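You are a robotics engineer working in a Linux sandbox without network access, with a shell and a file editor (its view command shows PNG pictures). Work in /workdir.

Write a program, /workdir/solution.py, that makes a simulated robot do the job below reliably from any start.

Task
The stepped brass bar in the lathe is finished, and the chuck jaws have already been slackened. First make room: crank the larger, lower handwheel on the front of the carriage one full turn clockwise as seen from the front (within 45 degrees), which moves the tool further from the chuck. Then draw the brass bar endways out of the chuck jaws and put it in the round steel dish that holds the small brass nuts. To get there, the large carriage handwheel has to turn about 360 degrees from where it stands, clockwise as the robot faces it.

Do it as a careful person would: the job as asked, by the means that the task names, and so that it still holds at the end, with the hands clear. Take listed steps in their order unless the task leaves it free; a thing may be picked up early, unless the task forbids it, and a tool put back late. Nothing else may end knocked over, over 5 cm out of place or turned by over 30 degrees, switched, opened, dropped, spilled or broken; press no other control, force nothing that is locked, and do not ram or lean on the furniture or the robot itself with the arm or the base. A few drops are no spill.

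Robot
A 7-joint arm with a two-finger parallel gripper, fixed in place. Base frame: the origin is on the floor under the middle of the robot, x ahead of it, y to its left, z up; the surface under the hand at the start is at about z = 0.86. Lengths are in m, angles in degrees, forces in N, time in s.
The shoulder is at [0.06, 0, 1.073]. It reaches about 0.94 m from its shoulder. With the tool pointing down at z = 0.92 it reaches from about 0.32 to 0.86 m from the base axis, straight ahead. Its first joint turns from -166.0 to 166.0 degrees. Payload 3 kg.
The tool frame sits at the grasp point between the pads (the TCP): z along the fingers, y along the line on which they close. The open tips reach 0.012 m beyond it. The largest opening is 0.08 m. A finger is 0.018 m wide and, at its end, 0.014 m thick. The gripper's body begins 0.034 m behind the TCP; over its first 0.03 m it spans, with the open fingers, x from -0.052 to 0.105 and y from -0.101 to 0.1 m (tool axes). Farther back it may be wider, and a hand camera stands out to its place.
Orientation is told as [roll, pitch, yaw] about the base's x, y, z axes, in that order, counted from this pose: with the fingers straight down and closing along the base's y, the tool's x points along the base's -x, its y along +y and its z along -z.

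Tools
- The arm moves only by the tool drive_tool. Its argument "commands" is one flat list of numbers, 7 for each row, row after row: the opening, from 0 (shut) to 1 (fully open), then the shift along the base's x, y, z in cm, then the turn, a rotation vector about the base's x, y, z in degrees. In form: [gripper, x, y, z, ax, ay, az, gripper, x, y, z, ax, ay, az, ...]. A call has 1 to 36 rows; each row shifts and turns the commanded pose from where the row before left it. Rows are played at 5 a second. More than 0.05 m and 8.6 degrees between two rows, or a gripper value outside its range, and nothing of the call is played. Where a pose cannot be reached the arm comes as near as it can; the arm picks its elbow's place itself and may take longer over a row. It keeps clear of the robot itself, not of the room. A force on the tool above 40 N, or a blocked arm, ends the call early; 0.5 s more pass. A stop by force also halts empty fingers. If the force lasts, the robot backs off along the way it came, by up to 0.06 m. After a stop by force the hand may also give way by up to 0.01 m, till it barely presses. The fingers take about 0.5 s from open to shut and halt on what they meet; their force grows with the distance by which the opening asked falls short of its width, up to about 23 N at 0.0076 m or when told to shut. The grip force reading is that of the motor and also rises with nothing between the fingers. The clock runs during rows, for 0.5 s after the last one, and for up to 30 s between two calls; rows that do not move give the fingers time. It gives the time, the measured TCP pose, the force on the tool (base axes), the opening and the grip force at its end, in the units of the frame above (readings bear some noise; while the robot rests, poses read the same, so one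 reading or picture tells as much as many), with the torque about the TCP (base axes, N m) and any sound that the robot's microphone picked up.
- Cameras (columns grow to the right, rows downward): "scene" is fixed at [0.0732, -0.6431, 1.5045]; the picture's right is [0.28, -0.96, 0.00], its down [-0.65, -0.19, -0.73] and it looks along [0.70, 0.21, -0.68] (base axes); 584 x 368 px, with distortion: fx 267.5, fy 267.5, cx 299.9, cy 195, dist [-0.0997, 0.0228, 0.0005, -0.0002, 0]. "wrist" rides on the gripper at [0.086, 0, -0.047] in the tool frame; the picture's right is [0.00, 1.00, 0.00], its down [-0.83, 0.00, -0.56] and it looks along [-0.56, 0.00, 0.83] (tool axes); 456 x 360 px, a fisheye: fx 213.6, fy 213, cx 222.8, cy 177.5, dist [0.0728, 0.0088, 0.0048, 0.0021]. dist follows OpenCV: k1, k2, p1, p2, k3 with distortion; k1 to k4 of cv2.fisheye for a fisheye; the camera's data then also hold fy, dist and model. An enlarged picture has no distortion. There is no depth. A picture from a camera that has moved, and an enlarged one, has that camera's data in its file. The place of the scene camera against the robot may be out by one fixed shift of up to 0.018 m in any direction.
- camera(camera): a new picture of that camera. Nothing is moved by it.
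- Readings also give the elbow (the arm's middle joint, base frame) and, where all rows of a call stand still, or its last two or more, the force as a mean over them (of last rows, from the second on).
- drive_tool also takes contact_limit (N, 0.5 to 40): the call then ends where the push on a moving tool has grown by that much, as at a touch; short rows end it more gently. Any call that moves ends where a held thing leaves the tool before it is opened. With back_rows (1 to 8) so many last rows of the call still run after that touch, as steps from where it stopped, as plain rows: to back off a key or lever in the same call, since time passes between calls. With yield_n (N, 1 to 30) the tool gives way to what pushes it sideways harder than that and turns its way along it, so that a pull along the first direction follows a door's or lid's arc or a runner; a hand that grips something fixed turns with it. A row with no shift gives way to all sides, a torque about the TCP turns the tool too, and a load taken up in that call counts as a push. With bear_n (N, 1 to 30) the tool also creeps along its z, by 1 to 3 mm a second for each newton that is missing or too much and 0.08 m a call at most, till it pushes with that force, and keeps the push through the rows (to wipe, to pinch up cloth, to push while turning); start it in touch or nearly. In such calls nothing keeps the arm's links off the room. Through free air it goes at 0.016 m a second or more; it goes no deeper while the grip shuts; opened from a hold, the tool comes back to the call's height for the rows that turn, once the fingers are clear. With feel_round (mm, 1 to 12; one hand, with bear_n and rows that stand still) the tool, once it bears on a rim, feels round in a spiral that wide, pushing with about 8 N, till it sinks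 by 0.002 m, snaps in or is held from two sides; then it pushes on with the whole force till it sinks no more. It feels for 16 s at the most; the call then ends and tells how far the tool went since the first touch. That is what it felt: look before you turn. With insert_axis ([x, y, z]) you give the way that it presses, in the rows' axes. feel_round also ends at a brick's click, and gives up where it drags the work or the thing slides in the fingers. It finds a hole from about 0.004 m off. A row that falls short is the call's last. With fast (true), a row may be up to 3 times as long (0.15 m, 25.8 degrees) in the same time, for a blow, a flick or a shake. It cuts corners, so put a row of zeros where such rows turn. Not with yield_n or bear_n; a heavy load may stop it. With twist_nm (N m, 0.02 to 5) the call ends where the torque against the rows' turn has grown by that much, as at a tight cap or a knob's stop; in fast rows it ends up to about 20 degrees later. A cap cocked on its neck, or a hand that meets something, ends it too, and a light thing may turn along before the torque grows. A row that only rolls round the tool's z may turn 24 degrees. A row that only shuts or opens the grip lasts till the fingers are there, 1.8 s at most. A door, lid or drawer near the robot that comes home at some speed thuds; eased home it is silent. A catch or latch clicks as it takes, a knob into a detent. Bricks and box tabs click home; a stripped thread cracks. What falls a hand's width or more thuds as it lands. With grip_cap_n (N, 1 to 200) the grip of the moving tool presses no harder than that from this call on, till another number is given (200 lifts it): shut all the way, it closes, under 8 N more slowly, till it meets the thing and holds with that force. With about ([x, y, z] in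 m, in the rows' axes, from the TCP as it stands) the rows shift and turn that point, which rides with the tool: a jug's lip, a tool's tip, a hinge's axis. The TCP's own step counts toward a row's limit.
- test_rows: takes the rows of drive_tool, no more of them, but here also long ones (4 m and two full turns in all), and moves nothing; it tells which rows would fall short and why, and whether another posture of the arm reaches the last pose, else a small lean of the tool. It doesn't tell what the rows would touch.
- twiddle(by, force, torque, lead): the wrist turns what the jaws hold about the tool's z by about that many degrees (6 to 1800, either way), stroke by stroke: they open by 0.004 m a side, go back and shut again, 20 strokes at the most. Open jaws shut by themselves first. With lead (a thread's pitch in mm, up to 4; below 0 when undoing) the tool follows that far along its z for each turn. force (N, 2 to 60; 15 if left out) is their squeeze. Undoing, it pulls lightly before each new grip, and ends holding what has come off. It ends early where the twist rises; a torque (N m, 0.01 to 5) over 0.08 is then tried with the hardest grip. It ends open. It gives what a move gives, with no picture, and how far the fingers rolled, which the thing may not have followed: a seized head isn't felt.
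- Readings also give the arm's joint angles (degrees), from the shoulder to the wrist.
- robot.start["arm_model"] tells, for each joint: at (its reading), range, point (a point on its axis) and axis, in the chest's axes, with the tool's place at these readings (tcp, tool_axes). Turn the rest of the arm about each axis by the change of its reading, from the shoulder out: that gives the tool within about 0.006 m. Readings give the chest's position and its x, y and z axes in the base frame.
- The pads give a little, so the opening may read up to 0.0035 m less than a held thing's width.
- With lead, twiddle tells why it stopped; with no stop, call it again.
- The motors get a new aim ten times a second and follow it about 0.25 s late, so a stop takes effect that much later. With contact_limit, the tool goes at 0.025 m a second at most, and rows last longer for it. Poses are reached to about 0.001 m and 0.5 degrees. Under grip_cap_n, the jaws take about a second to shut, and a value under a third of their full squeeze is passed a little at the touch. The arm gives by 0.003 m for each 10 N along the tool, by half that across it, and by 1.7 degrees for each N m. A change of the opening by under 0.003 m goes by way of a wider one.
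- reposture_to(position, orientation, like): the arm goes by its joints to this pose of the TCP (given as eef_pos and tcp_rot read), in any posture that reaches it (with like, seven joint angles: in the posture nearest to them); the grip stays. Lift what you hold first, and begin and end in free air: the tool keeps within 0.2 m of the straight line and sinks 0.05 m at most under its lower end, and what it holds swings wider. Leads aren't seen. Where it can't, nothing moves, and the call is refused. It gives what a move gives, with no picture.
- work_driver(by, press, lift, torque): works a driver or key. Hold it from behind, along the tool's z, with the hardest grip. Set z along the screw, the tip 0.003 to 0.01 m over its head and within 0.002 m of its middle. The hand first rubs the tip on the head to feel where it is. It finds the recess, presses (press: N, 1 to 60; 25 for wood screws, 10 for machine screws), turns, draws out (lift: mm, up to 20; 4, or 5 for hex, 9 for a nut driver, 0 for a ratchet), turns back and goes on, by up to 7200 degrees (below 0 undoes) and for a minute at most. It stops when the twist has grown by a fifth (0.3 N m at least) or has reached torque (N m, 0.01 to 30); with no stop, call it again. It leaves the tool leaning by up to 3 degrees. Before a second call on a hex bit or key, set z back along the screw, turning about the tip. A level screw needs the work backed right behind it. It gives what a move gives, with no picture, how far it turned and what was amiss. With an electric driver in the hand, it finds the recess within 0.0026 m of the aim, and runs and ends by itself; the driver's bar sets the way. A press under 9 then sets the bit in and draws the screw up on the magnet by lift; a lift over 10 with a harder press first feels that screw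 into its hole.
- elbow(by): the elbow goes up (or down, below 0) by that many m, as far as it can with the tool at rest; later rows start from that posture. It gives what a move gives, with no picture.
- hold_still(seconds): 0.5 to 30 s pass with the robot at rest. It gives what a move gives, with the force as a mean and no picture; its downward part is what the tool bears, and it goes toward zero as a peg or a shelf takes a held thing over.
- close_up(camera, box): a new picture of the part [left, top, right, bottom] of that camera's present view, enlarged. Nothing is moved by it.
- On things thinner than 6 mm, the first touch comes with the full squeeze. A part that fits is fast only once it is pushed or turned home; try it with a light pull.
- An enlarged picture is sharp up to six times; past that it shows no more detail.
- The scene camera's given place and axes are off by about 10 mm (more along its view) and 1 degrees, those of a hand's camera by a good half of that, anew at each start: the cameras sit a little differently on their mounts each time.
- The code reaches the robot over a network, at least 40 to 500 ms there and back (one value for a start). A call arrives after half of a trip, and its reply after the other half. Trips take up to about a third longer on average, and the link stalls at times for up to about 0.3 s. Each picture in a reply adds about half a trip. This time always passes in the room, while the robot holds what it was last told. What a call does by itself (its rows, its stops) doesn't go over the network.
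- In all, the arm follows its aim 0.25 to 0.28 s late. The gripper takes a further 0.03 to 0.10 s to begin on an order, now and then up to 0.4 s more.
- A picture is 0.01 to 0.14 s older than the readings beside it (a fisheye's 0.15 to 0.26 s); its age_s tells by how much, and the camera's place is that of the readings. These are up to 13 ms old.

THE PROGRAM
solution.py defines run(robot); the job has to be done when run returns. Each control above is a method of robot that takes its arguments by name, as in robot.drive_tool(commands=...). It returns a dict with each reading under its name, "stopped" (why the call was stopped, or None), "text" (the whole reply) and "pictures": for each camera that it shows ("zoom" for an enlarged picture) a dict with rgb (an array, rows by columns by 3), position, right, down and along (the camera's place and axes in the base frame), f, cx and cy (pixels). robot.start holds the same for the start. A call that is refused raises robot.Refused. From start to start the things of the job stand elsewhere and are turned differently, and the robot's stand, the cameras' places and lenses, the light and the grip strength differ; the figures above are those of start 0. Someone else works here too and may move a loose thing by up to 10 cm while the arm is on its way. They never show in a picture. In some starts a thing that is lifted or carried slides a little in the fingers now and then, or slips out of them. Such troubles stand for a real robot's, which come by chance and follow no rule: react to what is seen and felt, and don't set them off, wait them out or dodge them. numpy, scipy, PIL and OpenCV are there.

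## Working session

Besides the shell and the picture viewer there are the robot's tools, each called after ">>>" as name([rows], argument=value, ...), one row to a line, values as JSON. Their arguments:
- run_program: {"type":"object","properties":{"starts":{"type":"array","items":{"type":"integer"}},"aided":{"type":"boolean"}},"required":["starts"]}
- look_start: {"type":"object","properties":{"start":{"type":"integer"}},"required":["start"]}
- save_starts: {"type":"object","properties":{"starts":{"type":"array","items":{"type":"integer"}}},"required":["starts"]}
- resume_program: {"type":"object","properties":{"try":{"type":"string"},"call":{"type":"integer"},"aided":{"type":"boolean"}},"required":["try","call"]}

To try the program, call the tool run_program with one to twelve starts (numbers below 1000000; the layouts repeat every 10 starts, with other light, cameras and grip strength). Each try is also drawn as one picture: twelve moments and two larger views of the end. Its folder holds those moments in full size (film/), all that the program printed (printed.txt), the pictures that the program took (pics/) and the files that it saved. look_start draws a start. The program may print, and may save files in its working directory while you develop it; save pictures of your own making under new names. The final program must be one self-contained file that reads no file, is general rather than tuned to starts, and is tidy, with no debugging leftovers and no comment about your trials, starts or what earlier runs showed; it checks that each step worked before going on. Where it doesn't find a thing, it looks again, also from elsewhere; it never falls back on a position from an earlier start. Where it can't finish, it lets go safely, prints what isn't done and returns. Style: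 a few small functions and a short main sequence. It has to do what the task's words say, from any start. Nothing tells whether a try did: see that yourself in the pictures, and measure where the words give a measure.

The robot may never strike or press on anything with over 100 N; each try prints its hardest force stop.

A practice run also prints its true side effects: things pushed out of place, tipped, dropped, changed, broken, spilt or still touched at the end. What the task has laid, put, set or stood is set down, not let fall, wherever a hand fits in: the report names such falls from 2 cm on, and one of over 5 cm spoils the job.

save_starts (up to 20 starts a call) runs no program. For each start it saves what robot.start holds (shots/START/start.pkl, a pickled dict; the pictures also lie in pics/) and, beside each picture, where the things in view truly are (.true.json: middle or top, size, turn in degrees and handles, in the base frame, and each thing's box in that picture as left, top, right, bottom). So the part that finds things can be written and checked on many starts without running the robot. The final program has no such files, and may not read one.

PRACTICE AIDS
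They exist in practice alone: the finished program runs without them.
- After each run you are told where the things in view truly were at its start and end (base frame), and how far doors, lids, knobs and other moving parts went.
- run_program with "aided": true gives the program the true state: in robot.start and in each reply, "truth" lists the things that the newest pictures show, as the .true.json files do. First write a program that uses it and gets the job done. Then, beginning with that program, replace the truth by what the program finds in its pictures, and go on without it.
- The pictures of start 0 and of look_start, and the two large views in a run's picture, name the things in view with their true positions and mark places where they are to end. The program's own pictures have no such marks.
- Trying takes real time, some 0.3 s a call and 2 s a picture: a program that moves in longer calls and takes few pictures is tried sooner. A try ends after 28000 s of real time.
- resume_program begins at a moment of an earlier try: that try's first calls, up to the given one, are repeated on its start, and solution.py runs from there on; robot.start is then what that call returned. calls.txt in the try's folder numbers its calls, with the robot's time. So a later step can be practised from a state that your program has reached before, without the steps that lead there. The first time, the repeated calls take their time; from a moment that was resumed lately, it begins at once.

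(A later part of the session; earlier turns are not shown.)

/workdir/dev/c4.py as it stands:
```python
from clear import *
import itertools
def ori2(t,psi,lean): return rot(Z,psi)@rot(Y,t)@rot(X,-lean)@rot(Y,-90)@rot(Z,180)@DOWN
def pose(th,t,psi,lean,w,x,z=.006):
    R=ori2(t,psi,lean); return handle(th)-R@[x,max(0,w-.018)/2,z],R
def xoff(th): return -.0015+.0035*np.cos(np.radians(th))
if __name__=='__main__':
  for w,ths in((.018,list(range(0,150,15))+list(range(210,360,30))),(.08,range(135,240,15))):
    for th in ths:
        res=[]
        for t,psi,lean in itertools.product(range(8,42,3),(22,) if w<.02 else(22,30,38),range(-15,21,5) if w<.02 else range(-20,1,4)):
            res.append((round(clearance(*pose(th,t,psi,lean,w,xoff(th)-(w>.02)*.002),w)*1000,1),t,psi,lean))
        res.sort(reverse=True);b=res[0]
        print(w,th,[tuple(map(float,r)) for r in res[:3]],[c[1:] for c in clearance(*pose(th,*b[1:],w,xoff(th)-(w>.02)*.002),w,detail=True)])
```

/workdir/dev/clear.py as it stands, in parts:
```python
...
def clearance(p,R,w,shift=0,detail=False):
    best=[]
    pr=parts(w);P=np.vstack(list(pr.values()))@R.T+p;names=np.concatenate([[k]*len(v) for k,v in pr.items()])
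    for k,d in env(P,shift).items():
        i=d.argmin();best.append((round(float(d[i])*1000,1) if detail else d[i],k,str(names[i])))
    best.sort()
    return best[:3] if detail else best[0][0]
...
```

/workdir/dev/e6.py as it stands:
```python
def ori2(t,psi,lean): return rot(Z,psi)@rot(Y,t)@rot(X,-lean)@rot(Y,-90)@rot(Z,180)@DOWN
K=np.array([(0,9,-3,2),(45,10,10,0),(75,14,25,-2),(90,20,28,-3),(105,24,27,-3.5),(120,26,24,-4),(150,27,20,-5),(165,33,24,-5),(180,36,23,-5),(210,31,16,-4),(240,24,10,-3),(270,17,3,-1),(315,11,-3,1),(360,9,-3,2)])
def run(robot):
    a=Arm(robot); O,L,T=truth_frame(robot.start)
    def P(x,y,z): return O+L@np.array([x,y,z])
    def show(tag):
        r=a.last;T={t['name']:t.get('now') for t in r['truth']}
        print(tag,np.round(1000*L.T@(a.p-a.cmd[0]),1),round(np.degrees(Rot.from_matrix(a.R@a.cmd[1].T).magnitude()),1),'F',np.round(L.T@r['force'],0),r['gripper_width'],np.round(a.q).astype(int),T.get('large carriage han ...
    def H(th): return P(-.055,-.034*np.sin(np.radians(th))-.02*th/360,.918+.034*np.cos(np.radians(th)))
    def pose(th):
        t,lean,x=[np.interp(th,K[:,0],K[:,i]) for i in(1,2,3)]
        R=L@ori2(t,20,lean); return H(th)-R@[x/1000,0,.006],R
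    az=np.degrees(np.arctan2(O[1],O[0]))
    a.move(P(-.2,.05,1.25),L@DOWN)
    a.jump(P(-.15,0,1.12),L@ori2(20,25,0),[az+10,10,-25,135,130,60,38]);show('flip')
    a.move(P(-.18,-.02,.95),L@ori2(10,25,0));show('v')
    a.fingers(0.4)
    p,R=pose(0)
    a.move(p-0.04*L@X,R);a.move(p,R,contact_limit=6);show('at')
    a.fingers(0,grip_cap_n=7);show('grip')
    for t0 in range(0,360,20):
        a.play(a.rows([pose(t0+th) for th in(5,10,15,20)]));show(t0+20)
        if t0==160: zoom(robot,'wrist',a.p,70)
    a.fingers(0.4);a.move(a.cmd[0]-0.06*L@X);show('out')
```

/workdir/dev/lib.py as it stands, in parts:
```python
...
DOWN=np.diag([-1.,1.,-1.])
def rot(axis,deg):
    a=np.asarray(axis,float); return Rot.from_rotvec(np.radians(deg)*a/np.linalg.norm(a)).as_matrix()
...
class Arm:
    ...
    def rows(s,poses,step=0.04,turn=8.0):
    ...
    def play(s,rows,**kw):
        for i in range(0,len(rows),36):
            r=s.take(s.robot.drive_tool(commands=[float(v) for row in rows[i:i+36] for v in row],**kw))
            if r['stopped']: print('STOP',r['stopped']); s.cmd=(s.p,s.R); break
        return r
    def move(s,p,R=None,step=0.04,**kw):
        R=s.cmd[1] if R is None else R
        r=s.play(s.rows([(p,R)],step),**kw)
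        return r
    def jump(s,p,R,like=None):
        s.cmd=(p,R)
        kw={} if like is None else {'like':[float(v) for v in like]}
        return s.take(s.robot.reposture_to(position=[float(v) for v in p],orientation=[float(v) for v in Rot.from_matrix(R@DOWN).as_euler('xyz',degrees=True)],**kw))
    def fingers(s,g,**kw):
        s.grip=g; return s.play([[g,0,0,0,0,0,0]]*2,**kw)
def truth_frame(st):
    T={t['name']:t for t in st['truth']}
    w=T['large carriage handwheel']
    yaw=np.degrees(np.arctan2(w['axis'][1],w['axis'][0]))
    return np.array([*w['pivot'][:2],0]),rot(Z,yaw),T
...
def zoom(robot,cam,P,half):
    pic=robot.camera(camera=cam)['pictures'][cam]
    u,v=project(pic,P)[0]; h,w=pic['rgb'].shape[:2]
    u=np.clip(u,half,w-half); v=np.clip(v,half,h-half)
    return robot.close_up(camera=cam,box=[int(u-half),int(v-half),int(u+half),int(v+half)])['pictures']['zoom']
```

>>> run_program(starts=[8,0], aided=true)

```text
start 8: the program ran to its end; ended at 50 s after 29 calls; force stops 0; side effects: none; picture: runs/007_start8/film.png
truly, at the start (base frame, m): large carriage handwheel middle [0.428, 0.514, 0.92], turned to 1890.0 degrees (shut 0.0, open 360.0); stepped brass bar middle [0.379, 0.766, 1.051], turned 45.0 degrees; steel parts dish middle [0.15, 0.481, 0.881], turned 69.0 degrees; tool post lever middle [0.461, 0.561, 1.101], turned to 0.0 degrees (shut 0.0, open 90.0); cross slide handwheel middle [0.414, 0.48, 0.998], turned to 0.0 degrees (shut 0.0, open 360.0); spare union nut middle [0.128, 0.466, 0.878], turned 115.0 degrees; spare union nut middle [0.13, 0.497, 0.878], turned 92.0 degrees; swarf-covered tool holder middle [0.458, 0.618, 1.073], turned -45.0 degrees; direction switch middle [0.182, 0.769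, 0.985], turned to 45.0 degrees (shut -45.0, open 45.0); chuck jaw middle [0.362, 0.752, 1.045], slid to 0.0008 (shut -0.001, open 0.009)
truly, at the end (base frame, m): large carriage handwheel middle [0.438, 0.505, 0.918], turned to 2158.9 degrees (shut 0.0, open 360.0); stepped brass bar middle [0.379, 0.766, 1.051], turned 45.0 degrees; steel parts dish middle [0.15, 0.481, 0.881], turned 69.0 degrees; cross slide handwheel middle [0.425, 0.469, 0.998], turned to 0.1 degrees (shut 0.0, open 360.0); feed lever middle [0.503, 0.444, 0.93], turned to 0.1 degrees (shut 0.0, open 50.0); top slide middle [0.502, 0.554, 1.038], slid to 0.0 (shut -0.008, open 0.03); cross slide middle [0.517, 0.558, 1.004], slid to 0.0 (shut -0.02, open 0.012); tool post lever middle [0.472, 0.55, 1.101], turned to 0.0 degrees (shut 0.0, open 90.0); swarf-covered tool holder middle [0.468, 0.607, 1.073], turned -45.0 degrees; lathe carriage middle [0.544, 0.571, 0.967], slid to 0.1199 (shut -0.024, open 0.13); small top slide handwheel middle [0.58, 0.475, 1.033], turned to 0.0 degrees (shut 0.0, open 360.0); spare union nut middle [0.159, 0.505, 0.878], turned 69.0 degrees; spare union nut middle [0.13, 0.497, 0.878], turned 92.0 degrees; tailstock quill middle [0.62, 0.526, 1.052], slid to 0.0 (shut 0.0, open 0.036); tailstock clamp lever middle [0.667, 0.405, 1.043], turned to 0.0 degrees (shut 0.0, open 60.0); tailstock middle [0.698, 0.451, 1.002], slid to -0.04 (shut -0.04, open 0.14)
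truly, parts that move: large carriage handwheel turns from 0 (shut) to 360 (open) degrees: 1890 at the start, 1888.5 to 2158.9 on the way, 2158.9 at the end; tool post lever turns from 0 (shut) to 90 (open) degrees: 0 at the start, 0 to 0 on the way, 0 at the end; cross slide handwheel turns from 0 (shut) to 360 (open) degrees: 0 at the start, 0 to 0.1 on the way, 0.1 at the end; direction switch turns from -45 (shut) to 45 (open) degrees: 45 at the start, 45 to 45 on the way, 45 at the end; chuck jaw slides from -1 (shut) to 9 (open) mm: 0.8 at the start, 0.8 to 0.8 on the way, 0.8 at the end; top slide slides from -8 (shut) to 30 (open) mm: -0 at the start, -0 to -0 on the way, 0 at the end; cross slide slides from -20 (shut) to 12 (open) mm: 0 at the start, 0 to 0 on the way, 0 at the end; small top slide handwheel turns from 0 (shut) to 360 (open) degrees: 0 at the start, 0 to 0 on the way, 0 at the end
flip [ 0.3 -0.5  0.1] 0.3 F [-0. -0. -1.] 0.0803 [ 54 -22   5 145 138  17  38] 0.0
v [ 1.8 -0.2 -0.1] 0.3 F [ 1.  0. -0.] 0.0803 [ 44  -4   5 161 155  59  10] 0.0
at [-0.5  0.8 -0.4] 0.1 F [0. 1. 1.] 0.0323 [ 10  16  41 139 163  50   1] 0.0
grip [-0.5  0.8 -0.3] 0.2 F [ 0. -0.  1.] 0.016 [ 10  16  41 139 163  50   1] -1.5
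20 [-0.8  1.  -0.1] 0.1 F [-2.  2.  1.] 0.0162 [ 10  15  40 139 161  50  -3] 17.90000000000009
40 [-1.1  0.8 -0.2] 0.3 F [-3.  2.  1.] 0.0163 [ 10  15  38 139 159  50  -8] 37.799999999999955
60 [-1.3  1.1  0.7] 0.3 F [-4.  1. -0.] 0.0169 [ 11  16  36 138 158  48 -16] 54.59999999999991
80 [-1.4 -1.5  0. ] 0.3 F [-5. -1.  1.] 0.0173 [ 13  16  34 137 158  43 -24] 72.59999999999991
100 [-2.5 -4.1  1.4] 0.7 F [-6. -6.  3.] 0.0181 [ 14  17  34 134 158  34 -24] 88.09999999999991
120 [-2.8 -6.8  0.2] 0.8 F [ -8. -10.   1.] 0.0186 [ 14  19  34 132 158  30 -22] 107.90000000000009
140 [-2.1 -4.8 -1.4] 0.5 F [-6. -9.  0.] 0.0186 [ 15  21  34 131 160  29 -22] 134.5999999999999
160 [-2.  -3.1 -0.9] 0.6 F [-6. -3. -1.] 0.0188 [ 18  22  33 128 163  23 -24] 157.20000000000005
180 [-2.  -2.  -0.5] 0.4 F [-5. -3.  0.] 0.0195 [ 25  22  29 124 163  16 -23] 179.0
200 [-1.4 -2.1 -0.4] 0.4 F [-5. -1. -0.] 0.0188 [ 30  20  24 126 164  21 -16] 197.0999999999999
220 [-0.5 -1.9 -0.5] 0.4 F [-4. -3.  1.] 0.0181 [ 42  18  13 129 164  28  -9] 215.5999999999999
240 [-0.3 -1.4 -0.5] 0.4 F [-3. -1.  0.] 0.017 [ 62  17  -7 132 164  35   1] 233.5
260 [-0.5 -0.5 -0.3] 0.4 F [-1. -2. -1.] 0.0156 [111  26 -54 136 164  46  24] 248.5999999999999
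280 [-0.1  1.4 -0.2] 1.4 F [-3.  7. -1.] 0.0152 [ 72  15 -18 136 163  46  12] 263.6999999999998
STOP stopped in row 4: the held thing left the tool; the commanded pose is now the measured one
300 [0. 0. 0.] 0.0 F [-0. -0. -1.] 0.0068 [ 24  15  29 137 165  46   1] 268.9000000000001
320 [-0.1 -0.3  0.5] 0.3 F [-0.  0. -0.] 0.0001 [  7  18  45 138 163  48  -1] 268.9000000000001
340 [ 0.2  0.2 -0.3] 0.3 F [-0. -0. -1.] 0.0001 [  6  16  44 138 162  48   1] 268.9000000000001
360 [-0.1 -0.3 -0.1] 0.4 F [ 1. -1.  0.] 0.0001 [  4  16  44 139 159  50   2] 268.9000000000001
out [-2.4 -0.7 -0.3] 0.4 F [ 0.  1. -1.] 0.0319 [  3   5  46 151 161  56   7] 268.9000000000001

start 0: the program ran to its end; ended at 46 s after 29 calls; force stops 0; side effects: none; picture: runs/007_start0/film.png
truly, at the start (base frame, m): large carriage handwheel middle [0.675, 0.196, 0.92], turned to 1890.0 degrees (shut 0.0, open 360.0); stepped brass bar middle [0.627, 0.448, 1.051], turned 45.0 degrees; steel parts dish middle [0.32, 0.204, 0.881], turned -168.0 degrees; cross slide handwheel middle [0.661, 0.162, 0.998], turned to 0.0 degrees (shut 0.0, open 360.0); tool post lever middle [0.709, 0.243, 1.101], turned to 0.0 degrees (shut 0.0, open 90.0)
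truly, at the end (base frame, m): large carriage handwheel middle [0.688, 0.184, 0.919], turned to 2215.2 degrees (shut 0.0, open 360.0); stepped brass bar middle [0.627, 0.448, 1.051], turned 45.0 degrees; steel parts dish middle [0.32, 0.204, 0.881], turned -168.0 degrees; cross slide handwheel middle [0.674, 0.149, 0.998], turned to 0.2 degrees (shut 0.0, open 360.0); feed lever middle [0.752, 0.124, 0.93], turned to 0.1 degrees (shut 0.0, open 50.0); top slide middle [0.751, 0.234, 1.038], slid to -0.0 (shut -0.008, open 0.03); cross slide middle [0.767, 0.238, 1.004], slid to 0.0 (shut -0.02, open 0.012); tool post lever middle [0.721, 0.23, 1.101], turned to 0.0 degrees (shut 0.0, open 90.0); swarf-covered tool holder middle [0.718, 0.287, 1.073], turned -45.0 degrees; lathe carriage middle [0.794, 0.251, 0.967], slid to 0.1231 (shut -0.024, open 0.13); small top slide handwheel middle [0.83, 0.155, 1.033], turned to 0.0 degrees (shut 0.0, open 360.0); tailstock quill middle [0.867, 0.208, 1.052], slid to 0.0 (shut 0.0, open 0.036); spare union nut middle [0.343, 0.193, 0.878], turned -122.0 degrees; tailstock clamp lever middle [0.914, 0.087, 1.043], turned to 0.0 degrees (shut 0.0, open 60.0); spare union nut middle [0.337, 0.223, 0.878], turned -99.0 degrees; spare union nut middle [0.317, 0.178, 0.878], turned -145.0 degrees
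truly, parts that move: large carriage handwheel turns from 0 (shut) to 360 (open) degrees: 1890 at the start, 1890 to 2215.6 on the way, 2215.2 at the end; cross slide handwheel turns from 0 (shut) to 360 (open) degrees: 0 at the start, -7.8 to 0.2 on the way, 0.2 at the end; tool post lever turns from 0 (shut) to 90 (open) degrees: 0 at the start, 0 to 0 on the way, 0 at the end; top slide slides from -8 (shut) to 30 (open) mm: -0 at the start, -0 to -0 on the way, -0 at the end; cross slide slides from -20 (shut) to 12 (open) mm: 0 at the start, 0 to 0 on the way, 0 at the end; small top slide handwheel turns from 0 (shut) to 360 (open) degrees: 0 at the start, 0 to 0 on the way, 0 at the end; feed lever turns from 0 (shut) to 50 (open) degrees: 0 at the start, 0 to 0.1 on the way, 0.1 at the end; chuck jaw slides from -1 (shut) to 9 (open) mm: 0.8 at the start, 0.8 to 0.8 on the way, 0.8 at the end
flip [-0.3 -0.  -0.2] 0.3 F [-0. -0.  0.] 0.0799 [-11  -8   5 135  82  67  57] 0.0
v [-1.6  1.5  0.7] 0.1 F [-0. -1. -0.] 0.0799 [-18  15   5 136  90  77  29] 0.0
at [-0.8 -1.3 -0.9] 0.1 F [-0.  0.  1.] 0.0318 [-10  22  12 126 106  65  33] 0.0
grip [-1.  -1.2 -0.9] 0.2 F [ 1.  1. -0.] 0.0158 [-10  22  12 126 106  65  33] 1.0
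20 [-0.7  0.3 -0.2] 0.4 F [0. 1. 0.] 0.016 [-10  22  11 125 105  65  28] 18.40000000000009
40 [-0.7  1.   0.7] 0.4 F [-2.  3. -0.] 0.0163 [-10  24  10 123 103  65  23] 37.0
60 [-1.1 -0.2  0.1] 0.3 F [-3.  3.  0.] 0.0164 [-10  25  10 122 102  64  15] 57.59999999999991
80 [-1.4 -1.   0.9] 0.5 F [-4.  1.  2.] 0.0168 [ -8  25   9 121 100  60   8] 72.40000000000009
100 [-2.2 -3.8  1.7] 0.6 F [-3. -4.  3.] 0.018 [ -6  25   8 120  96  54  11] 89.5
120 [-2.9 -6.8  0.9] 0.8 F [-7. -9.  2.] 0.0182 [ -5  25   8 120  95  50  15] 107.79999999999995
140 [-3.1 -6.8 -1.2] 1.0 F [-4. -8. -0.] 0.0179 [ -4  26   8 120  96  49  16] 131.70000000000005
160 [-3.  -4.  -0.8] 0.5 F [-4. -5. -4.] 0.0182 [ -2  25   8 121  94  45  18] 156.5
180 [-2.9 -2.8 -0.2] 0.3 F [-6. -2. -1.] 0.0191 [  0  23   8 122  90  40  22] 179.0999999999999
200 [-2.3 -3.9 -0.2] 0.6 F [-6. -3.  1.] 0.0178 [ -1  23   9 123  94  42  23] 194.5
220 [-1.5 -2.3  0.5] 0.4 F [-4. -1.  0.] 0.0172 [ -2  22  10 125  98  45  24] 214.9000000000001
240 [-1.3 -2.1 -0. ] 0.2 F [-2. -3.  1.] 0.0165 [ -4  22  11 126 102  50  24] 232.0
260 [-1.1 -1.  -0.5] 0.3 F [-1. -2. -0.] 0.0154 [ -5  21  11 127 104  54  26] 247.9000000000001
280 [-0.9  1.2  0.5] 0.3 F [-5.  3.  0.] 0.0151 [ -6  21  12 128 105  58  29] 265.8000000000002
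300 [-0.6  4.   0.7] 0.6 F [-7. 10.  0.] 0.0147 [ -8  21  12 128 106  61  31] 281.0
320 [-0.4  6.8  2.4] 0.7 F [-7. 13.  7.] 0.0164 [ -9  21  12 127 106  64  33] 296.9000000000001
340 [0.6 5.6 7.9] 1.3 F [-6. 14. 17.] 0.0216 [-10  21  11 126 104  66  35] 316.8000000000002
360 [2.  8.8 9.3] 2.1 F [-11.  22.  23.] 0.0302 [-10  22  11 124 104  67  36] 325.5999999999999
out [-0.7 -1.8 -1.5] 0.3 F [ 1.  0. -0.] 0.0317 [-14  18   8 132 101  71  33] 325.1999999999998
```

```bash
cd /workdir
python - <<'E'
s=open('/workdir/dev/e6.py').read()
a=s.index('K=np.array');b=s.index('\n',a)
s=s[:a]+"K=np.array([(0,9,-3,1,24,4),(35,10,8,-3,24,4),(75,14,25,-3,22,4),(90,20,28,-2,22,5),(105,24,27,-1.5,22,5),(120,26,24,-2,21,6),(150,27,20,-4,21,6),(165,33,24,-5,21,6),(180,36,23,-4.5,21,6),(210,31,18,-1,23,5),(240,26,10,2,25,4),(270,17,3,1,25,4),(315,11,-3,-1,25,4),(360,9,-3,1,24,4)])"+s[b:]
s=s.replace("t,lean,x=[np.interp(th,K[:,0],K[:,i]) for i in(1,2,3)]","t,lean,x,psi,z=[np.interp(th,K[:,0],K[:,i]) for i in(1,2,3,4,5)]").replace("ori2(t,20,lean); return H(th)-R@[x/1000,0,.006]","ori2(t,psi,lean); return H(th)-R@[x/1000,0,z/1000]").replace("grip_cap_n=7","grip_cap_n=5").replace("        if t0==160: zoom(robot,'wrist',a.p,70)\n","")
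s=s.replace("np.round(a.q).astype(int),T.get('large carriage handwheel',0)-1890)","round(a.q[4]),round(T.get('large carriage handwheel',0)-1890))")
open('/workdir/dev/e6.py','w').write(s)
E
cat > dev/c6.py <<'E'
from c4 import *
src=open('/workdir/dev/e6.py').read();exec(src[src.index('K=np'):src.index('def run')])
for th in range(0,361,15):
    t,lean,x,psi,z=[np.interp(th,K[:,0],K[:,i]) for i in(1,2,3,4,5)]
    print(th,clearance(*pose(th,t,psi,lean,.018,x/1000,z/1000),.018,detail=True)[:2])
E
python dev/c6.py | tr -d "'" ; cat dev/lib.py dev/e6.py > solution.py
```

```text
0 [(7.5, small, fp), (11.5, shandle, body)]
15 [(7.0, small, fp), (9.8, shandle, body)]
30 [(9.6, small, fp), (12.0, shandle, body)]
45 [(15.3, small, fp), (16.4, shandle, body)]
60 [(17.8, feed, fp), (18.2, wheel, fp)]
75 [(16.6, feed, fp), (17.5, wheel, fp)]
90 [(12.4, shandle, cam), (15.2, wheel, fp)]
105 [(9.1, shandle, cam), (13.1, feed, body)]
120 [(9.0, shandle, cam), (9.8, feed, body)]
135 [(7.1, feed, body), (9.0, table, body)]
150 [(6.5, table, box), (8.2, feed, body)]
165 [(4.8, small, cam), (6.1, table, body)]
180 [(7.5, small, cam), (7.6, table, fm)]
195 [(7.8, table, fm), (8.7, lip, fm)]
210 [(8.4, table, box), (10.0, lip, fm)]
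225 [(9.1, table, box), (10.7, lip, box)]
240 [(11.6, table, box), (11.7, lip, box)]
255 [(12.0, lip, box), (12.9, wheel, fp)]
270 [(12.6, lip, box), (13.3, wheel, fp)]
285 [(13.4, wheel, fp), (17.0, lip, box)]
300 [(13.5, wheel, fp), (14.0, small, body)]
315 [(12.8, small, fp), (13.6, wheel, fp)]
330 [(8.9, small, fp), (11.6, shandle, body)]
345 [(7.3, small, fp), (10.3, shandle, body)]
360 [(7.5, small, fp), (11.5, shandle, body)]
```

>>> run_program(starts=[8,0], aided=true)

```text
start 8: the program ran to its end; ended at 45 s after 27 calls; force stops 0; side effects: none; picture: runs/008_start8/film.png
truly, at the start (base frame, m): large carriage handwheel middle [0.428, 0.514, 0.92], turned to 1890.0 degrees (shut 0.0, open 360.0); stepped brass bar middle [0.379, 0.766, 1.051], turned 45.0 degrees; steel parts dish middle [0.15, 0.481, 0.881], turned 69.0 degrees; tool post lever middle [0.461, 0.561, 1.101], turned to 0.0 degrees (shut 0.0, open 90.0); cross slide handwheel middle [0.414, 0.48, 0.998], turned to 0.0 degrees (shut 0.0, open 360.0); spare union nut middle [0.128, 0.466, 0.878], turned 115.0 degrees; spare union nut middle [0.13, 0.497, 0.878], turned 92.0 degrees; swarf-covered tool holder middle [0.458, 0.618, 1.073], turned -45.0 degrees; direction switch middle [0.182, 0.769, 0.985], turned to 45.0 degrees (shut -45.0, open 45.0); chuck jaw middle [0.362, 0.752, 1.045], slid to 0.0008 (shut -0.001, open 0.009)
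truly, at the end (base frame, m): large carriage handwheel middle [0.437, 0.506, 0.917], turned to 2140.5 degrees (shut 0.0, open 360.0); stepped brass bar middle [0.379, 0.766, 1.051], turned 45.0 degrees; steel parts dish middle [0.15, 0.481, 0.881], turned 69.0 degrees; cross slide handwheel middle [0.424, 0.47, 0.998], turned to 0.1 degrees (shut 0.0, open 360.0); feed lever middle [0.502, 0.445, 0.93], turned to 0.1 degrees (shut 0.0, open 50.0); top slide middle [0.501, 0.555, 1.038], slid to 0.0 (shut -0.008, open 0.03); cross slide middle [0.516, 0.559, 1.004], slid to 0.0 (shut -0.02, open 0.012); spare union nut middle [0.176, 0.48, 0.878], turned 161.0 degrees; tool post lever middle [0.471, 0.551, 1.101], turned to 0.0 degrees (shut 0.0, open 90.0); swarf-covered tool holder middle [0.467, 0.608, 1.073], turned -45.0 degrees; lathe carriage middle [0.544, 0.572, 0.967], slid to 0.1189 (shut -0.024, open 0.13); small top slide handwheel middle [0.579, 0.476, 1.033], turned to 0.0 degrees (shut 0.0, open 360.0); spare union nut middle [0.159, 0.505, 0.878], turned 69.0 degrees; spare union nut middle [0.13, 0.497, 0.878], turned 92.0 degrees; tailstock quill middle [0.62, 0.526, 1.052], slid to 0.0 (shut 0.0, open 0.036); tailstock clamp lever middle [0.667, 0.405, 1.043], turned to 0.0 degrees (shut 0.0, open 60.0)
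truly, parts that move: large carriage handwheel turns from 0 (shut) to 360 (open) degrees: 1890 at the start, 1888.7 to 2140.5 on the way, 2140.5 at the end; tool post lever turns from 0 (shut) to 90 (open) degrees: 0 at the start, 0 to 0 on the way, 0 at the end; cross slide handwheel turns from 0 (shut) to 360 (open) degrees: 0 at the start, 0 to 0.1 on the way, 0.1 at the end; direction switch turns from -45 (shut) to 45 (open) degrees: 45 at the start, 45 to 45 on the way, 45 at the end; chuck jaw slides from -1 (shut) to 9 (open) mm: 0.8 at the start, 0.8 to 0.8 on the way, 0.8 at the end; top slide slides from -8 (shut) to 30 (open) mm: -0 at the start, -0 to -0 on the way, 0 at the end; cross slide slides from -20 (shut) to 12 (open) mm: 0 at the start, 0 to 0 on the way, 0 at the end; small top slide handwheel turns from 0 (shut) to 360 (open) degrees: 0 at the start, 0 to 0 on the way, 0 at the end
flip [ 0.3 -0.5  0.1] 0.3 F [-0. -0. -1.] 0.0803 138 0
v [ 1.8 -0.2 -0.1] 0.3 F [ 1.  0. -0.] 0.0803 155 0
at [-1.   0.5 -0.5] 0.3 F [0. 1. 0.] 0.0323 157 0
grip [-0.5  0.3 -0.4] 0.2 F [ 0. -0.  1.] 0.018 157 -1
20 [-1.   1.4 -0.4] 0.3 F [-2.  3. -0.] 0.0185 155 17
40 [-0.9  1.2  0.4] 0.3 F [-3.  3.  1.] 0.0178 154 36
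60 [-1.3  0.4  1.2] 0.5 F [-2.  2.  2.] 0.018 155 55
80 [-0.9 -0.8  1.3] 0.4 F [-5.  0.  3.] 0.0182 154 74
100 [-1.  -2.4  1.2] 0.5 F [ 1. -3.  2.] 0.0196 152 93
120 [-0.6 -3.9  0. ] 0.6 F [-1. -5.  2.] 0.0196 154 113
140 [-0.9 -4.7 -0.8] 0.7 F [-4. -5. -0.] 0.0191 155 134
160 [-1.8 -3.4 -1.2] 0.5 F [-2. -3. -0.] 0.0195 155 157
180 [-1.8 -1.5 -0.5] 0.2 F [-4. -1.  0.] 0.02 154 180
200 [-0.6 -2.2  0.6] 0.3 F [-4. -5.  2.] 0.0201 155 196
220 [-0.  -2.1  0.3] 0.4 F [-1. -4.  2.] 0.0198 156 214
240 [ 0.1 -2.7 -1.1] 0.4 F [ 1. -4. -1.] 0.0196 156 230
STOP stopped in row 3: the held thing left the tool; the commanded pose is now the measured one
260 [0. 0. 0.] 0.0 F [-5. -2.  4.] 0.0191 156 237
STOP stopped in row 4: the held thing left the tool; the commanded pose is now the measured one
280 [0. 0. 0.] 0.0 F [ 3. -1.  2.] 0.0168 158 250
STOP stopped in row 3: the held thing left the tool; the commanded pose is now the measured one
300 [0. 0. 0.] 0.0 F [-0.  0.  0.] 0.0079 157 250
320 [-0.1 -0.7  0.1] 0.3 F [-0. -1. -0.] 0.0001 156 250
340 [ 0.2 -0.7 -0.8] 0.5 F [ 0.  0. -0.] 0.0001 154 250
360 [-0.4 -1.1 -0.7] 0.2 F [-1. -1.  2.] 0.0001 154 250
out [-2.2 -0.2 -1.3] 0.2 F [ 1. -0. -0.] 0.0319 155 250

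start 0: the program ran to its end; ended at 42 s after 27 calls; force stops 0; side effects: none; picture: runs/008_start0/film.png
truly, at the start (base frame, m): large carriage handwheel middle [0.675, 0.196, 0.92], turned to 1890.0 degrees (shut 0.0, open 360.0); stepped brass bar middle [0.627, 0.448, 1.051], turned 45.0 degrees; steel parts dish middle [0.32, 0.204, 0.881], turned -168.0 degrees; cross slide handwheel middle [0.661, 0.162, 0.998], turned to 0.0 degrees (shut 0.0, open 360.0); tool post lever middle [0.709, 0.243, 1.101], turned to 0.0 degrees (shut 0.0, open 90.0)
truly, at the end (base frame, m): large carriage handwheel middle [0.689, 0.183, 0.92], turned to 2245.4 degrees (shut 0.0, open 360.0); stepped brass bar middle [0.627, 0.448, 1.051], turned 45.0 degrees; steel parts dish middle [0.32, 0.204, 0.881], turned -168.0 degrees; cross slide handwheel middle [0.675, 0.148, 0.998], turned to 0.1 degrees (shut 0.0, open 360.0); feed lever middle [0.753, 0.123, 0.93], turned to 0.1 degrees (shut 0.0, open 50.0); top slide middle [0.753, 0.233, 1.038], slid to -0.0 (shut -0.008, open 0.03); cross slide middle [0.768, 0.237, 1.004], slid to 0.0 (shut -0.02, open 0.012); tool post lever middle [0.723, 0.229, 1.101], turned to 0.0 degrees (shut 0.0, open 90.0); swarf-covered tool holder middle [0.719, 0.286, 1.073], turned -45.0 degrees; lathe carriage middle [0.795, 0.25, 0.967], slid to 0.1247 (shut -0.024, open 0.13); small top slide handwheel middle [0.831, 0.154, 1.033], turned to 0.0 degrees (shut 0.0, open 360.0); tailstock quill middle [0.867, 0.208, 1.052], slid to 0.0 (shut 0.0, open 0.036); spare union nut middle [0.343, 0.193, 0.878], turned -122.0 degrees; tailstock clamp lever middle [0.914, 0.087, 1.043], turned to 0.0 degrees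 (shut 0.0, open 60.0); spare union nut middle [0.337, 0.223, 0.878], turned -99.0 degrees; spare union nut middle [0.317, 0.178, 0.878], turned -145.0 degrees
truly, parts that move: large carriage handwheel turns from 0 (shut) to 360 (open) degrees: 1890 at the start, 1890 to 2245.4 on the way, 2245.4 at the end; cross slide handwheel turns from 0 (shut) to 360 (open) degrees: 0 at the start, 0 to 0.1 on the way, 0.1 at the end; tool post lever turns from 0 (shut) to 90 (open) degrees: 0 at the start, 0 to 0 on the way, 0 at the end; top slide slides from -8 (shut) to 30 (open) mm: -0 at the start, -0 to -0 on the way, -0 at the end; cross slide slides from -20 (shut) to 12 (open) mm: 0 at the start, 0 to 0 on the way, 0 at the end; small top slide handwheel turns from 0 (shut) to 360 (open) degrees: 0 at the start, 0 to 0 on the way, 0 at the end; feed lever turns from 0 (shut) to 50 (open) degrees: 0 at the start, 0 to 0.1 on the way, 0.1 at the end; chuck jaw slides from -1 (shut) to 9 (open) mm: 0.8 at the start, 0.8 to 0.8 on the way, 0.8 at the end
flip [ 0.1  0.1 -0.3] 0.2 F [-1.  0.  0.] 0.0799 82 0
v [-1.6  1.9  0.8] 0.1 F [ 0. -1. -0.] 0.0799 90 0
at [-0.6 -1.1 -1.5] 0.2 F [ 0. -1.  0.] 0.0318 101 0
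grip [-1.  -1.1 -1.3] 0.4 F [-1.  1.  0.] 0.0176 101 0
20 [-0.9  0.1 -1.2] 0.2 F [-4.  1. -0.] 0.0181 100 18
40 [-0.7  1.1  0.2] 0.1 F [-2.  4.  0.] 0.0178 99 35
60 [-0.9 -0.8  0.3] 0.2 F [-1.  2.  1.] 0.0178 98 58
80 [-0.8 -1.4  1.2] 0.4 F [-1. -3.  2.] 0.0186 98 74
100 [-0.9 -2.7  0.5] 0.5 F [-2. -6. -1.] 0.0193 94 95
120 [-0.5 -3.9  0.2] 0.6 F [-1. -7.  0.] 0.019 94 113
140 [-1.4 -2.  -1.4] 0.2 F [-3. -4. -1.] 0.0183 94 140
160 [-1.7 -2.2 -0.9] 0.6 F [-1. -5. -2.] 0.0191 93 159
180 [-1.9 -1.4  0. ] 0.4 F [-3. -4.  1.] 0.0196 89 180
200 [-1.4 -3.   0.6] 0.2 F [-3. -3.  4.] 0.0196 92 196
220 [-1.  -2.8  0.6] 0.4 F [-0. -5.  1.] 0.019 94 214
240 [-1.  -3.1 -0.3] 0.3 F [ 1. -6.  1.] 0.019 94 231
260 [-1.2 -1.6 -1.1] 0.2 F [-1. -3. -0.] 0.0181 98 250
280 [-1.3  0.5 -1.3] 0.3 F [-3. -1.  1.] 0.0177 100 268
300 [-0.9  2.7 -0.4] 0.3 F [-5.  5.  1.] 0.0177 100 287
320 [-0.8  4.5  1. ] 0.7 F [-7. 10.  5.] 0.0186 99 305
340 [-0.3  5.1  5.2] 0.4 F [-5. 10. 10.] 0.0218 100 324
STOP stopped in row 4: the held thing left the tool; the commanded pose is now the measured one
360 [0. 0. 0.] 0.0 F [-0.  0.  1.] 0.0181 99 355
out [-1.  -1.1 -1.8] 0.2 F [-0.  0.  1.] 0.032 96 355
```

```bash
cd /workdir
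cat > dev/e7.py <<'E'
def ori2(t,psi,lean): return rot(Z,psi)@rot(Y,t)@rot(X,-lean)@rot(Y,-90)@rot(Z,180)@DOWN
K=np.array([(0,9,-3,1.5,5,3),(30,9,3,0,5,3),(60,12,18,0,5,3),(90,20,27,-1.5,5,4),(120,25,23,-3,12,5),(150,27,20,-4.5,19,6),(165,33,24,-5,20,6),(180,36,23,-4.5,20,6),(210,31,17,-3,14,5),(240,25,10,-1,8,4),(270,17,3,0,5,3),(315,11,-3,0,5,3),(360,9,-3,1.5,5,3)])
def run(robot):
    a=Arm(robot); O,L,T=truth_frame(robot.start)
    rng=np.random.default_rng(int(abs(a.p[0])*1e4)); err=rng.choice([-1,1],3)*[0.0015,0.0015,0.0015]; print('err',err)
    def P(x,y,z): return O+L@(np.array([x,y,z])+err)
    def show(tag):
        r=a.last;T={t['name']:t.get('now') for t in r['truth']}
        return f"{tag} {np.round(1000*L.T@(a.p-a.cmd[0])).astype(int)} F{np.round(L.T@r['force']).astype(int)} {r['gripper_width']} {round(T.get('large carriage handwheel',0)-1890)}"
    def H(th): return P(-.055,-.034*np.sin(np.radians(th))-.02*th/360,.918+.034*np.cos(np.radians(th)))
    az=np.degrees(np.arctan2(O[1],O[0])); need=az-np.degrees(np.arctan2(L[1,0],L[0,0]))+17
    def pose(th,mid):
        t,lean,x,psi,z=[np.interp(th,K[:,0],K[:,i]) for i in(1,2,3,4,5)]
        x+=5.5*np.radians(th-mid)*np.sin(np.radians(mid))
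        R=L@ori2(t,max(psi,need),lean); return H(th)-R@[x/1000,0,z/1000],R
    a.move(P(-.2,.05,1.25),L@DOWN)
    a.jump(P(-.15,0,1.12),L@ori2(20,25,0),[az+10,10,-25,135,130,60,38])
    a.move(P(-.18,-.02,.95),L@ori2(10,25,0))
    a.fingers(0.35)
    p,R=pose(0,15)
    a.move(p-0.04*L@X,R);a.move(p,R,contact_limit=6)
    for t0 in range(0,360,30):
        a.move(*pose(t0,t0+15))
        a.grip=0;a.play([[0]*7],grip_cap_n=6);s=show('grip')
        a.play(a.rows([pose(t0+th,t0+15) for th in range(5,31,5)]));print(s,show(f'| {t0+30}'),round(a.q[4]))
        a.grip=0.35;a.play([[0.35]+[0]*6])
    a.move(a.cmd[0]-0.06*L@X)
E
cat dev/lib.py dev/e7.py > solution.py
```

```text
(no output)
```

>>> run_program(starts=[8,18,10], aided=true)

```text
start 8: the program ran to its end; ended at 96 s after 55 calls; force stops 0; side effects: none; picture: runs/009_start8/film.png
truly, at the start (base frame, m): large carriage handwheel middle [0.428, 0.514, 0.92], turned to 1890.0 degrees (shut 0.0, open 360.0); stepped brass bar middle [0.379, 0.766, 1.051], turned 45.0 degrees; steel parts dish middle [0.15, 0.481, 0.881], turned 69.0 degrees; tool post lever middle [0.461, 0.561, 1.101], turned to 0.0 degrees (shut 0.0, open 90.0); cross slide handwheel middle [0.414, 0.48, 0.998], turned to 0.0 degrees (shut 0.0, open 360.0); spare union nut middle [0.128, 0.466, 0.878], turned 115.0 degrees; spare union nut middle [0.13, 0.497, 0.878], turned 92.0 degrees; swarf-covered tool holder middle [0.458, 0.618, 1.073], turned -45.0 degrees; direction switch middle [0.182, 0.769, 0.985], turned to 45.0 degrees (shut -45.0, open 45.0); chuck jaw middle [0.362, 0.752, 1.045], slid to 0.0008 (shut -0.001, open 0.009)
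truly, at the end (base frame, m): large carriage handwheel middle [0.442, 0.501, 0.92], turned to 2243.1 degrees (shut 0.0, open 360.0); stepped brass bar middle [0.379, 0.766, 1.051], turned 45.0 degrees; steel parts dish middle [0.15, 0.481, 0.881], turned 69.0 degrees; cross slide handwheel middle [0.428, 0.466, 0.998], turned to 0.2 degrees (shut 0.0, open 360.0); feed lever middle [0.506, 0.441, 0.93], turned to 0.1 degrees (shut 0.0, open 50.0); top slide middle [0.505, 0.551, 1.038], slid to -0.0 (shut -0.008, open 0.03); cross slide middle [0.52, 0.555, 1.004], slid to 0.0 (shut -0.02, open 0.012); tool post lever middle [0.475, 0.547, 1.101], turned to 0.0 degrees (shut 0.0, open 90.0); swarf-covered tool holder middle [0.471, 0.604, 1.073], turned -45.0 degrees; lathe carriage middle [0.548, 0.568, 0.967], slid to 0.1246 (shut -0.024, open 0.13); small top slide handwheel middle [0.583, 0.472, 1.033], turned to 0.0 degrees (shut 0.0, open 360.0); spare union nut middle [0.159, 0.505, 0.878], turned 69.0 degrees; spare union nut middle [0.13, 0.497, 0.878], turned 92.0 degrees; tailstock quill middle [0.62, 0.526, 1.052], slid to 0.0 (shut 0.0, open 0.036); tailstock clamp lever middle [0.667, 0.405, 1.043], turned to 0.0 degrees (shut 0.0, open 60.0); tailstock middle [0.698, 0.451, 1.002], slid to -0.04 (shut -0.04, open 0.14)
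truly, parts that move: large carriage handwheel turns from 0 (shut) to 360 (open) degrees: 1890 at the start, 1885.9 to 2243.1 on the way, 2243.1 at the end; tool post lever turns from 0 (shut) to 90 (open) degrees: 0 at the start, 0 to 0 on the way, 0 at the end; cross slide handwheel turns from 0 (shut) to 360 (open) degrees: 0 at the start, 0 to 0.2 on the way, 0.2 at the end; direction switch turns from -45 (shut) to 45 (open) degrees: 45 at the start, 45 to 45 on the way, 45 at the end; chuck jaw slides from -1 (shut) to 9 (open) mm: 0.8 at the start, 0.8 to 0.8 on the way, 0.8 at the end; top slide slides from -8 (shut) to 30 (open) mm: -0 at the start, -0 to -0 on the way, -0 at the end; cross slide slides from -20 (shut) to 12 (open) mm: 0 at the start, 0 to 0 on the way, 0 at the end; small top slide handwheel turns from 0 (shut) to 360 (open) degrees: 0 at the start, 0 to 0 on the way, 0 at the end
err [-0.0015  0.0015 -0.0015]
grip [0 0 0] F[-1  0  0] 0.0169 -4 | 30 [-1  1  1] F[-2  2  2] 0.0169 23 158
grip [0 0 0] F[-2  0  0] 0.0175 24 | 60 [ 0 -1  2] F[-1  0  2] 0.0181 54 156
grip [ 1 -2  0] F[ 3 -2  0] 0.0181 54 | 90 [ 1 -4  2] F[ 1 -9  4] 0.0197 81 153
grip [ 1 -4  1] F[ 4 -8  3] 0.0201 83 | 120 [ 0 -2  0] F[-1 -5  0] 0.0192 122 152
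grip [ 0 -1  0] F[ 0 -2  0] 0.0194 125 | 150 [ 0 -1  1] F[ 3 -1  2] 0.0186 153 154
grip [-1  0  0] F[-1  1  0] 0.0184 155 | 180 [-1 -2  1] F[-3 -3  2] 0.0194 181 152
grip [-2 -2  1] F[-2 -1  0] 0.0193 182 | 210 [-2 -3  1] F[-4 -4  2] 0.0187 212 158
grip [ 1 -1  1] F[ 4 -5  2] 0.02 214 | 240 [-1 -3  0] F[ 1 -7  0] 0.0186 240 161
grip [ 0 -2  1] F[ 1 -6  0] 0.0187 241 | 270 [-1 -3 -1] F[ 0 -5 -2] 0.0175 268 163
grip [ 0 -2  0] F[ 2 -4  0] 0.0176 268 | 300 [-2  0 -1] F[-1 -2 -3] 0.0167 293 162
grip [-1 -1  0] F[ 0  0 -1] 0.0168 294 | 330 [-1  1  1] F[-5  4  2] 0.0168 322 160
grip [-1  1  0] F[-3  2  0] 0.0165 324 | 360 [-1  2  2] F[-4  3  3] 0.0165 353 158

start 18: the program ran to its end; ended at 107 s after 55 calls; force stops 0; side effects: none; picture: runs/009_start18/film.png
truly, at the start (base frame, m): large carriage handwheel middle [0.428, 0.514, 0.92], turned to 1890.0 degrees (shut 0.0, open 360.0); steel parts dish middle [0.15, 0.481, 0.881], turned 69.0 degrees; tailstock clamp lever middle [0.667, 0.405, 1.043], turned to 0.0 degrees (shut 0.0, open 60.0)
truly, at the end (base frame, m): large carriage handwheel middle [0.442, 0.501, 0.92], turned to 2243.9 degrees (shut 0.0, open 360.0); stepped brass bar middle [0.379, 0.766, 1.051], turned 45.0 degrees; steel parts dish middle [0.15, 0.481, 0.881], turned 69.0 degrees; cross slide handwheel middle [0.428, 0.466, 0.998], turned to 0.2 degrees (shut 0.0, open 360.0); feed lever middle [0.506, 0.441, 0.93], turned to 0.1 degrees (shut 0.0, open 50.0); top slide middle [0.505, 0.551, 1.038], slid to -0.0 (shut -0.008, open 0.03); cross slide middle [0.52, 0.555, 1.004], slid to 0.0 (shut -0.02, open 0.012); tool post lever middle [0.475, 0.547, 1.101], turned to 0.0 degrees (shut 0.0, open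 90.0); swarf-covered tool holder middle [0.471, 0.604, 1.073], turned -45.0 degrees; lathe carriage middle [0.548, 0.568, 0.967], slid to 0.1247 (shut -0.024, open 0.13); small top slide handwheel middle [0.583, 0.472, 1.033], turned to 0.0 degrees (shut 0.0, open 360.0); spare union nut middle [0.159, 0.505, 0.878], turned 69.0 degrees; spare union nut middle [0.13, 0.497, 0.878], turned 92.0 degrees; tailstock quill middle [0.62, 0.526, 1.052], slid to 0.0 (shut 0.0, open 0.036); tailstock clamp lever middle [0.667, 0.405, 1.043], turned to 0.0 degrees (shut 0.0, open 60.0); tailstock middle [0.698, 0.451, 1.002], slid to -0.04 (shut -0.04, open 0.14)
truly, parts that move: large carriage handwheel turns from 0 (shut) to 360 (open) degrees: 1890 at the start, 1886.3 to 2243.9 on the way, 2243.9 at the end; tailstock clamp lever turns from 0 (shut) to 60 (open) degrees: 0 at the start, 0 to 0 on the way, 0 at the end; tool post lever turns from 0 (shut) to 90 (open) degrees: 0 at the start, 0 to 0 on the way, 0 at the end; cross slide handwheel turns from 0 (shut) to 360 (open) degrees: 0 at the start, 0 to 0.2 on the way, 0.2 at the end; top slide slides from -8 (shut) to 30 (open) mm: -0 at the start, -0 to -0 on the way, -0 at the end; cross slide slides from -20 (shut) to 12 (open) mm: 0 at the start, 0 to 0 on the way, 0 at the end; small top slide handwheel turns from 0 (shut) to 360 (open) degrees: 0 at the start, 0 to 0 on the way, 0 at the end; feed lever turns from 0 (shut) to 50 (open) degrees: 0 at the start, 0 to 0.1 on the way, 0.1 at the end
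err [-0.0015  0.0015  0.0015]
grip [ 0  0 -1] F[ 3 -1  0] 0.017 -4 | 30 [-1  1  0] F[-3 -1  2] 0.0171 24 158
grip [ 0  1 -1] F[-1  0 -1] 0.0174 25 | 60 [-1 -1  1] F[0 1 3] 0.0178 54 156
grip [-1 -1  0] F[ 1 -1  1] 0.0176 55 | 90 [-1 -3  1] F[-2 -7  4] 0.0188 82 153
grip [ 1 -3  1] F[ 3 -6  3] 0.0194 83 | 120 [ 1 -4  0] F[ 3 -7  1] 0.0194 115 152
grip [ 0 -2  1] F[ 1 -4  0] 0.0191 119 | 150 [ 0 -2  1] F[ 2 -3  0] 0.0184 149 154
grip [0 0 1] F[-1  1  0] 0.0181 152 | 180 [-1 -2  1] F[ 1 -3  3] 0.0192 179 153
grip [-1 -2  1] F[-1  1  0] 0.0186 179 | 210 [-1 -3  0] F[-5 -4  2] 0.0185 207 158
grip [ 1 -1  2] F[ 1 -2  4] 0.0194 211 | 240 [-1 -3 -1] F[ 0 -7  1] 0.0175 237 162
grip [ 0 -2  1] F[ 1 -4  2] 0.0177 237 | 270 [-2 -2 -2] F[-4 -4 -3] 0.0169 264 163
grip [ 0 -2  0] F[ 2 -3  0] 0.0166 264 | 300 [-2 -1 -1] F[-4 -1 -2] 0.0165 294 162
grip [-1  0  0] F[ 3 -1  0] 0.0166 294 | 330 [-1  2  1] F[-4  4  0] 0.0164 321 160
grip [0 0 1] F[-2  3  1] 0.0168 325 | 360 [-1  2  2] F[-2  3  3] 0.0169 353 158

start 10: the program ran to its end; ended at 85 s after 55 calls; force stops 0; side effects: none; picture: runs/009_start10/film.png
truly, at the start (base frame, m): large carriage handwheel middle [0.676, 0.196, 0.92], turned to 1890.0 degrees (shut 0.0, open 360.0); stepped brass bar middle [0.627, 0.447, 1.051], turned 45.0 degrees; steel parts dish middle [0.32, 0.204, 0.881], turned -168.0 degrees; tool post lever middle [0.709, 0.242, 1.101], turned to 0.0 degrees (shut 0.0, open 90.0); swarf-covered tool holder middle [0.705, 0.3, 1.073], turned -45.0 degrees; chuck jaw middle [0.61, 0.433, 1.045], slid to 0.0008 (shut -0.001, open 0.009); chuck jaw middle [0.629, 0.453, 1.075], slid to 0.0008 (shut -0.001, open 0.009); cross slide handwheel middle [0.662, 0.161, 0.998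], turned to 0.0 degrees (shut 0.0, open 360.0); lathe chuck middle [0.599, 0.475, 1.052], turned to -0.0 degrees (shut 0.0, open 360.0); direction switch middle [0.429, 0.451, 0.985], turned to 45.0 degrees (shut -45.0, open 45.0); top slide middle [0.739, 0.246, 1.038], slid to -0.0 (shut -0.008, open 0.03); black rubber mat middle [0.506, 0.578, 1.127], turned -45.0 degrees; speed dial middle [0.375, 0.505, 0.987], turned to 40.0 degrees (shut -120.0, open 120.0); cross slide middle [0.754, 0.251, 1.004], slid to 0.0 (shut -0.02, open 0.012); red stop button middle [0.427, 0.453, 0.932], slid to -0.0 (shut 0.0, open 0.005); spare union nut middle [0.337, 0.223, 0.878], turned -99.0 degrees
truly, at the end (base frame, m): large carriage handwheel middle [0.684, 0.188, 0.917], turned to 2117.6 degrees (shut 0.0, open 360.0); stepped brass bar middle [0.627, 0.447, 1.051], turned 45.0 degrees; steel parts dish middle [0.32, 0.204, 0.881], turned -168.0 degrees; cross slide handwheel middle [0.67, 0.153, 0.998], turned to 0.1 degrees (shut 0.0, open 360.0); feed lever middle [0.748, 0.128, 0.93], turned to 0.1 degrees (shut 0.0, open 50.0); top slide middle [0.748, 0.237, 1.038], slid to 0.0 (shut -0.008, open 0.03); cross slide middle [0.763, 0.242, 1.004], slid to 0.0 (shut -0.02, open 0.012); tool post lever middle [0.718, 0.234, 1.101], turned to 0.0 degrees (shut 0.0, open 90.0); swarf-covered tool holder middle [0.714, 0.291, 1.073], turned -45.0 degrees; lathe carriage middle [0.79, 0.255, 0.967], slid to 0.1176 (shut -0.024, open 0.13); small top slide handwheel middle [0.826, 0.158, 1.033], turned to -0.0 degrees (shut 0.0, open 360.0); tailstock quill middle [0.867, 0.208, 1.052], slid to 0.0 (shut 0.0, open 0.036); tailstock clamp lever middle [0.914, 0.087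, 1.043], turned to 0.0 degrees (shut 0.0, open 60.0); spare union nut middle [0.317, 0.178, 0.878], turned -145.0 degrees; tailstock middle [0.946, 0.133, 1.002], slid to -0.04 (shut -0.04, open 0.14); chuck jaw middle [0.61, 0.433, 1.045], slid to 0.0008 (shut -0.001, open 0.009)
truly, parts that move: large carriage handwheel turns from 0 (shut) to 360 (open) degrees: 1890 at the start, 1890 to 2119.5 on the way, 2117.6 at the end; tool post lever turns from 0 (shut) to 90 (open) degrees: 0 at the start, 0 to 0 on the way, 0 at the end; chuck jaw slides from -1 (shut) to 9 (open) mm: 0.8 at the start, 0.8 to 0.8 on the way, 0.8 at the end; cross slide handwheel turns from 0 (shut) to 360 (open) degrees: 0 at the start, 0 to 0.1 on the way, 0.1 at the end; lathe chuck turns from 0 (shut) to 360 (open) degrees: -0 at the start, -0 to -0 on the way, -0 at the end; direction switch turns from -45 (shut) to 45 (open) degrees: 45 at the start, 45 to 45 on the way, 45 at the end; top slide slides from -8 (shut) to 30 (open) mm: -0 at the start, -0 to -0 on the way, 0 at the end; speed dial turns from -120 (shut) to 120 (open) degrees: 40 at the start, 40 to 40 on the way, 40 at the end
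err [ 0.0015 -0.0015  0.0015]
grip [-2 -1  0] F[1 0 0] 0.013 4 | 30 [-1  1  0] F[-2  2  1] 0.0131 32 124
grip [0 1 0] F[1 1 0] 0.0136 32 | 60 [0 1 0] F[0 2 1] 0.0142 63 122
grip [0 1 0] F[-1  2  0] 0.0139 63 | 90 [1 3 1] F[1 6 2] 0.0152 90 117
grip [-1  1 -1] F[-1  4  0] 0.0151 90 | 120 [0 0 1] F[2 0 2] 0.0169 116 106
grip [-1  0  0] F[-2  0  0] 0.0169 116 | 150 [-1 -2  0] F[ 0 -3  1] 0.0187 144 97
grip [-1 -1  0] F[-2 -1  0] 0.0185 146 | 180 [-2 -2  0] F[-2 -4  1] 0.0196 174 90
STOP stopped in row 4: the held thing left the tool; the commanded pose is now the measured one
grip [0 0 0] F[0 1 0] 0.021 176 | 210 [0 0 0] F[0 0 1] 0.019 186 95
STOP stopped in row 4: the held thing left the tool; the commanded pose is now the measured one
grip [-1 -2  0] F[-1 -1  4] 0.0168 201 | 240 [0 0 0] F[-1  0  3] 0.0161 211 110
STOP stopped in row 6: the held thing left the tool; the commanded pose is now the measured one
grip [ 1 -3  1] F[ 1 -6  5] 0.0136 222 | 270 [0 0 0] F[ 0 -1  3] 0.0017 230 122
grip [-1  0 -1] F[ 0  0 -1] 0.0002 228 | 300 [ 0  0 -2] F[ 0 -1  0] 0.0002 228 127
grip [ 0  1 -2] F[0 0 0] 0.0 228 | 330 [-1  1 -2] F[0 0 0] 0.0 228 126
grip [ 0  1 -2] F[ 0  0 -1] 0.0 228 | 360 [-1  2  0] F[ 0  0 -1] 0.0 228 125
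```

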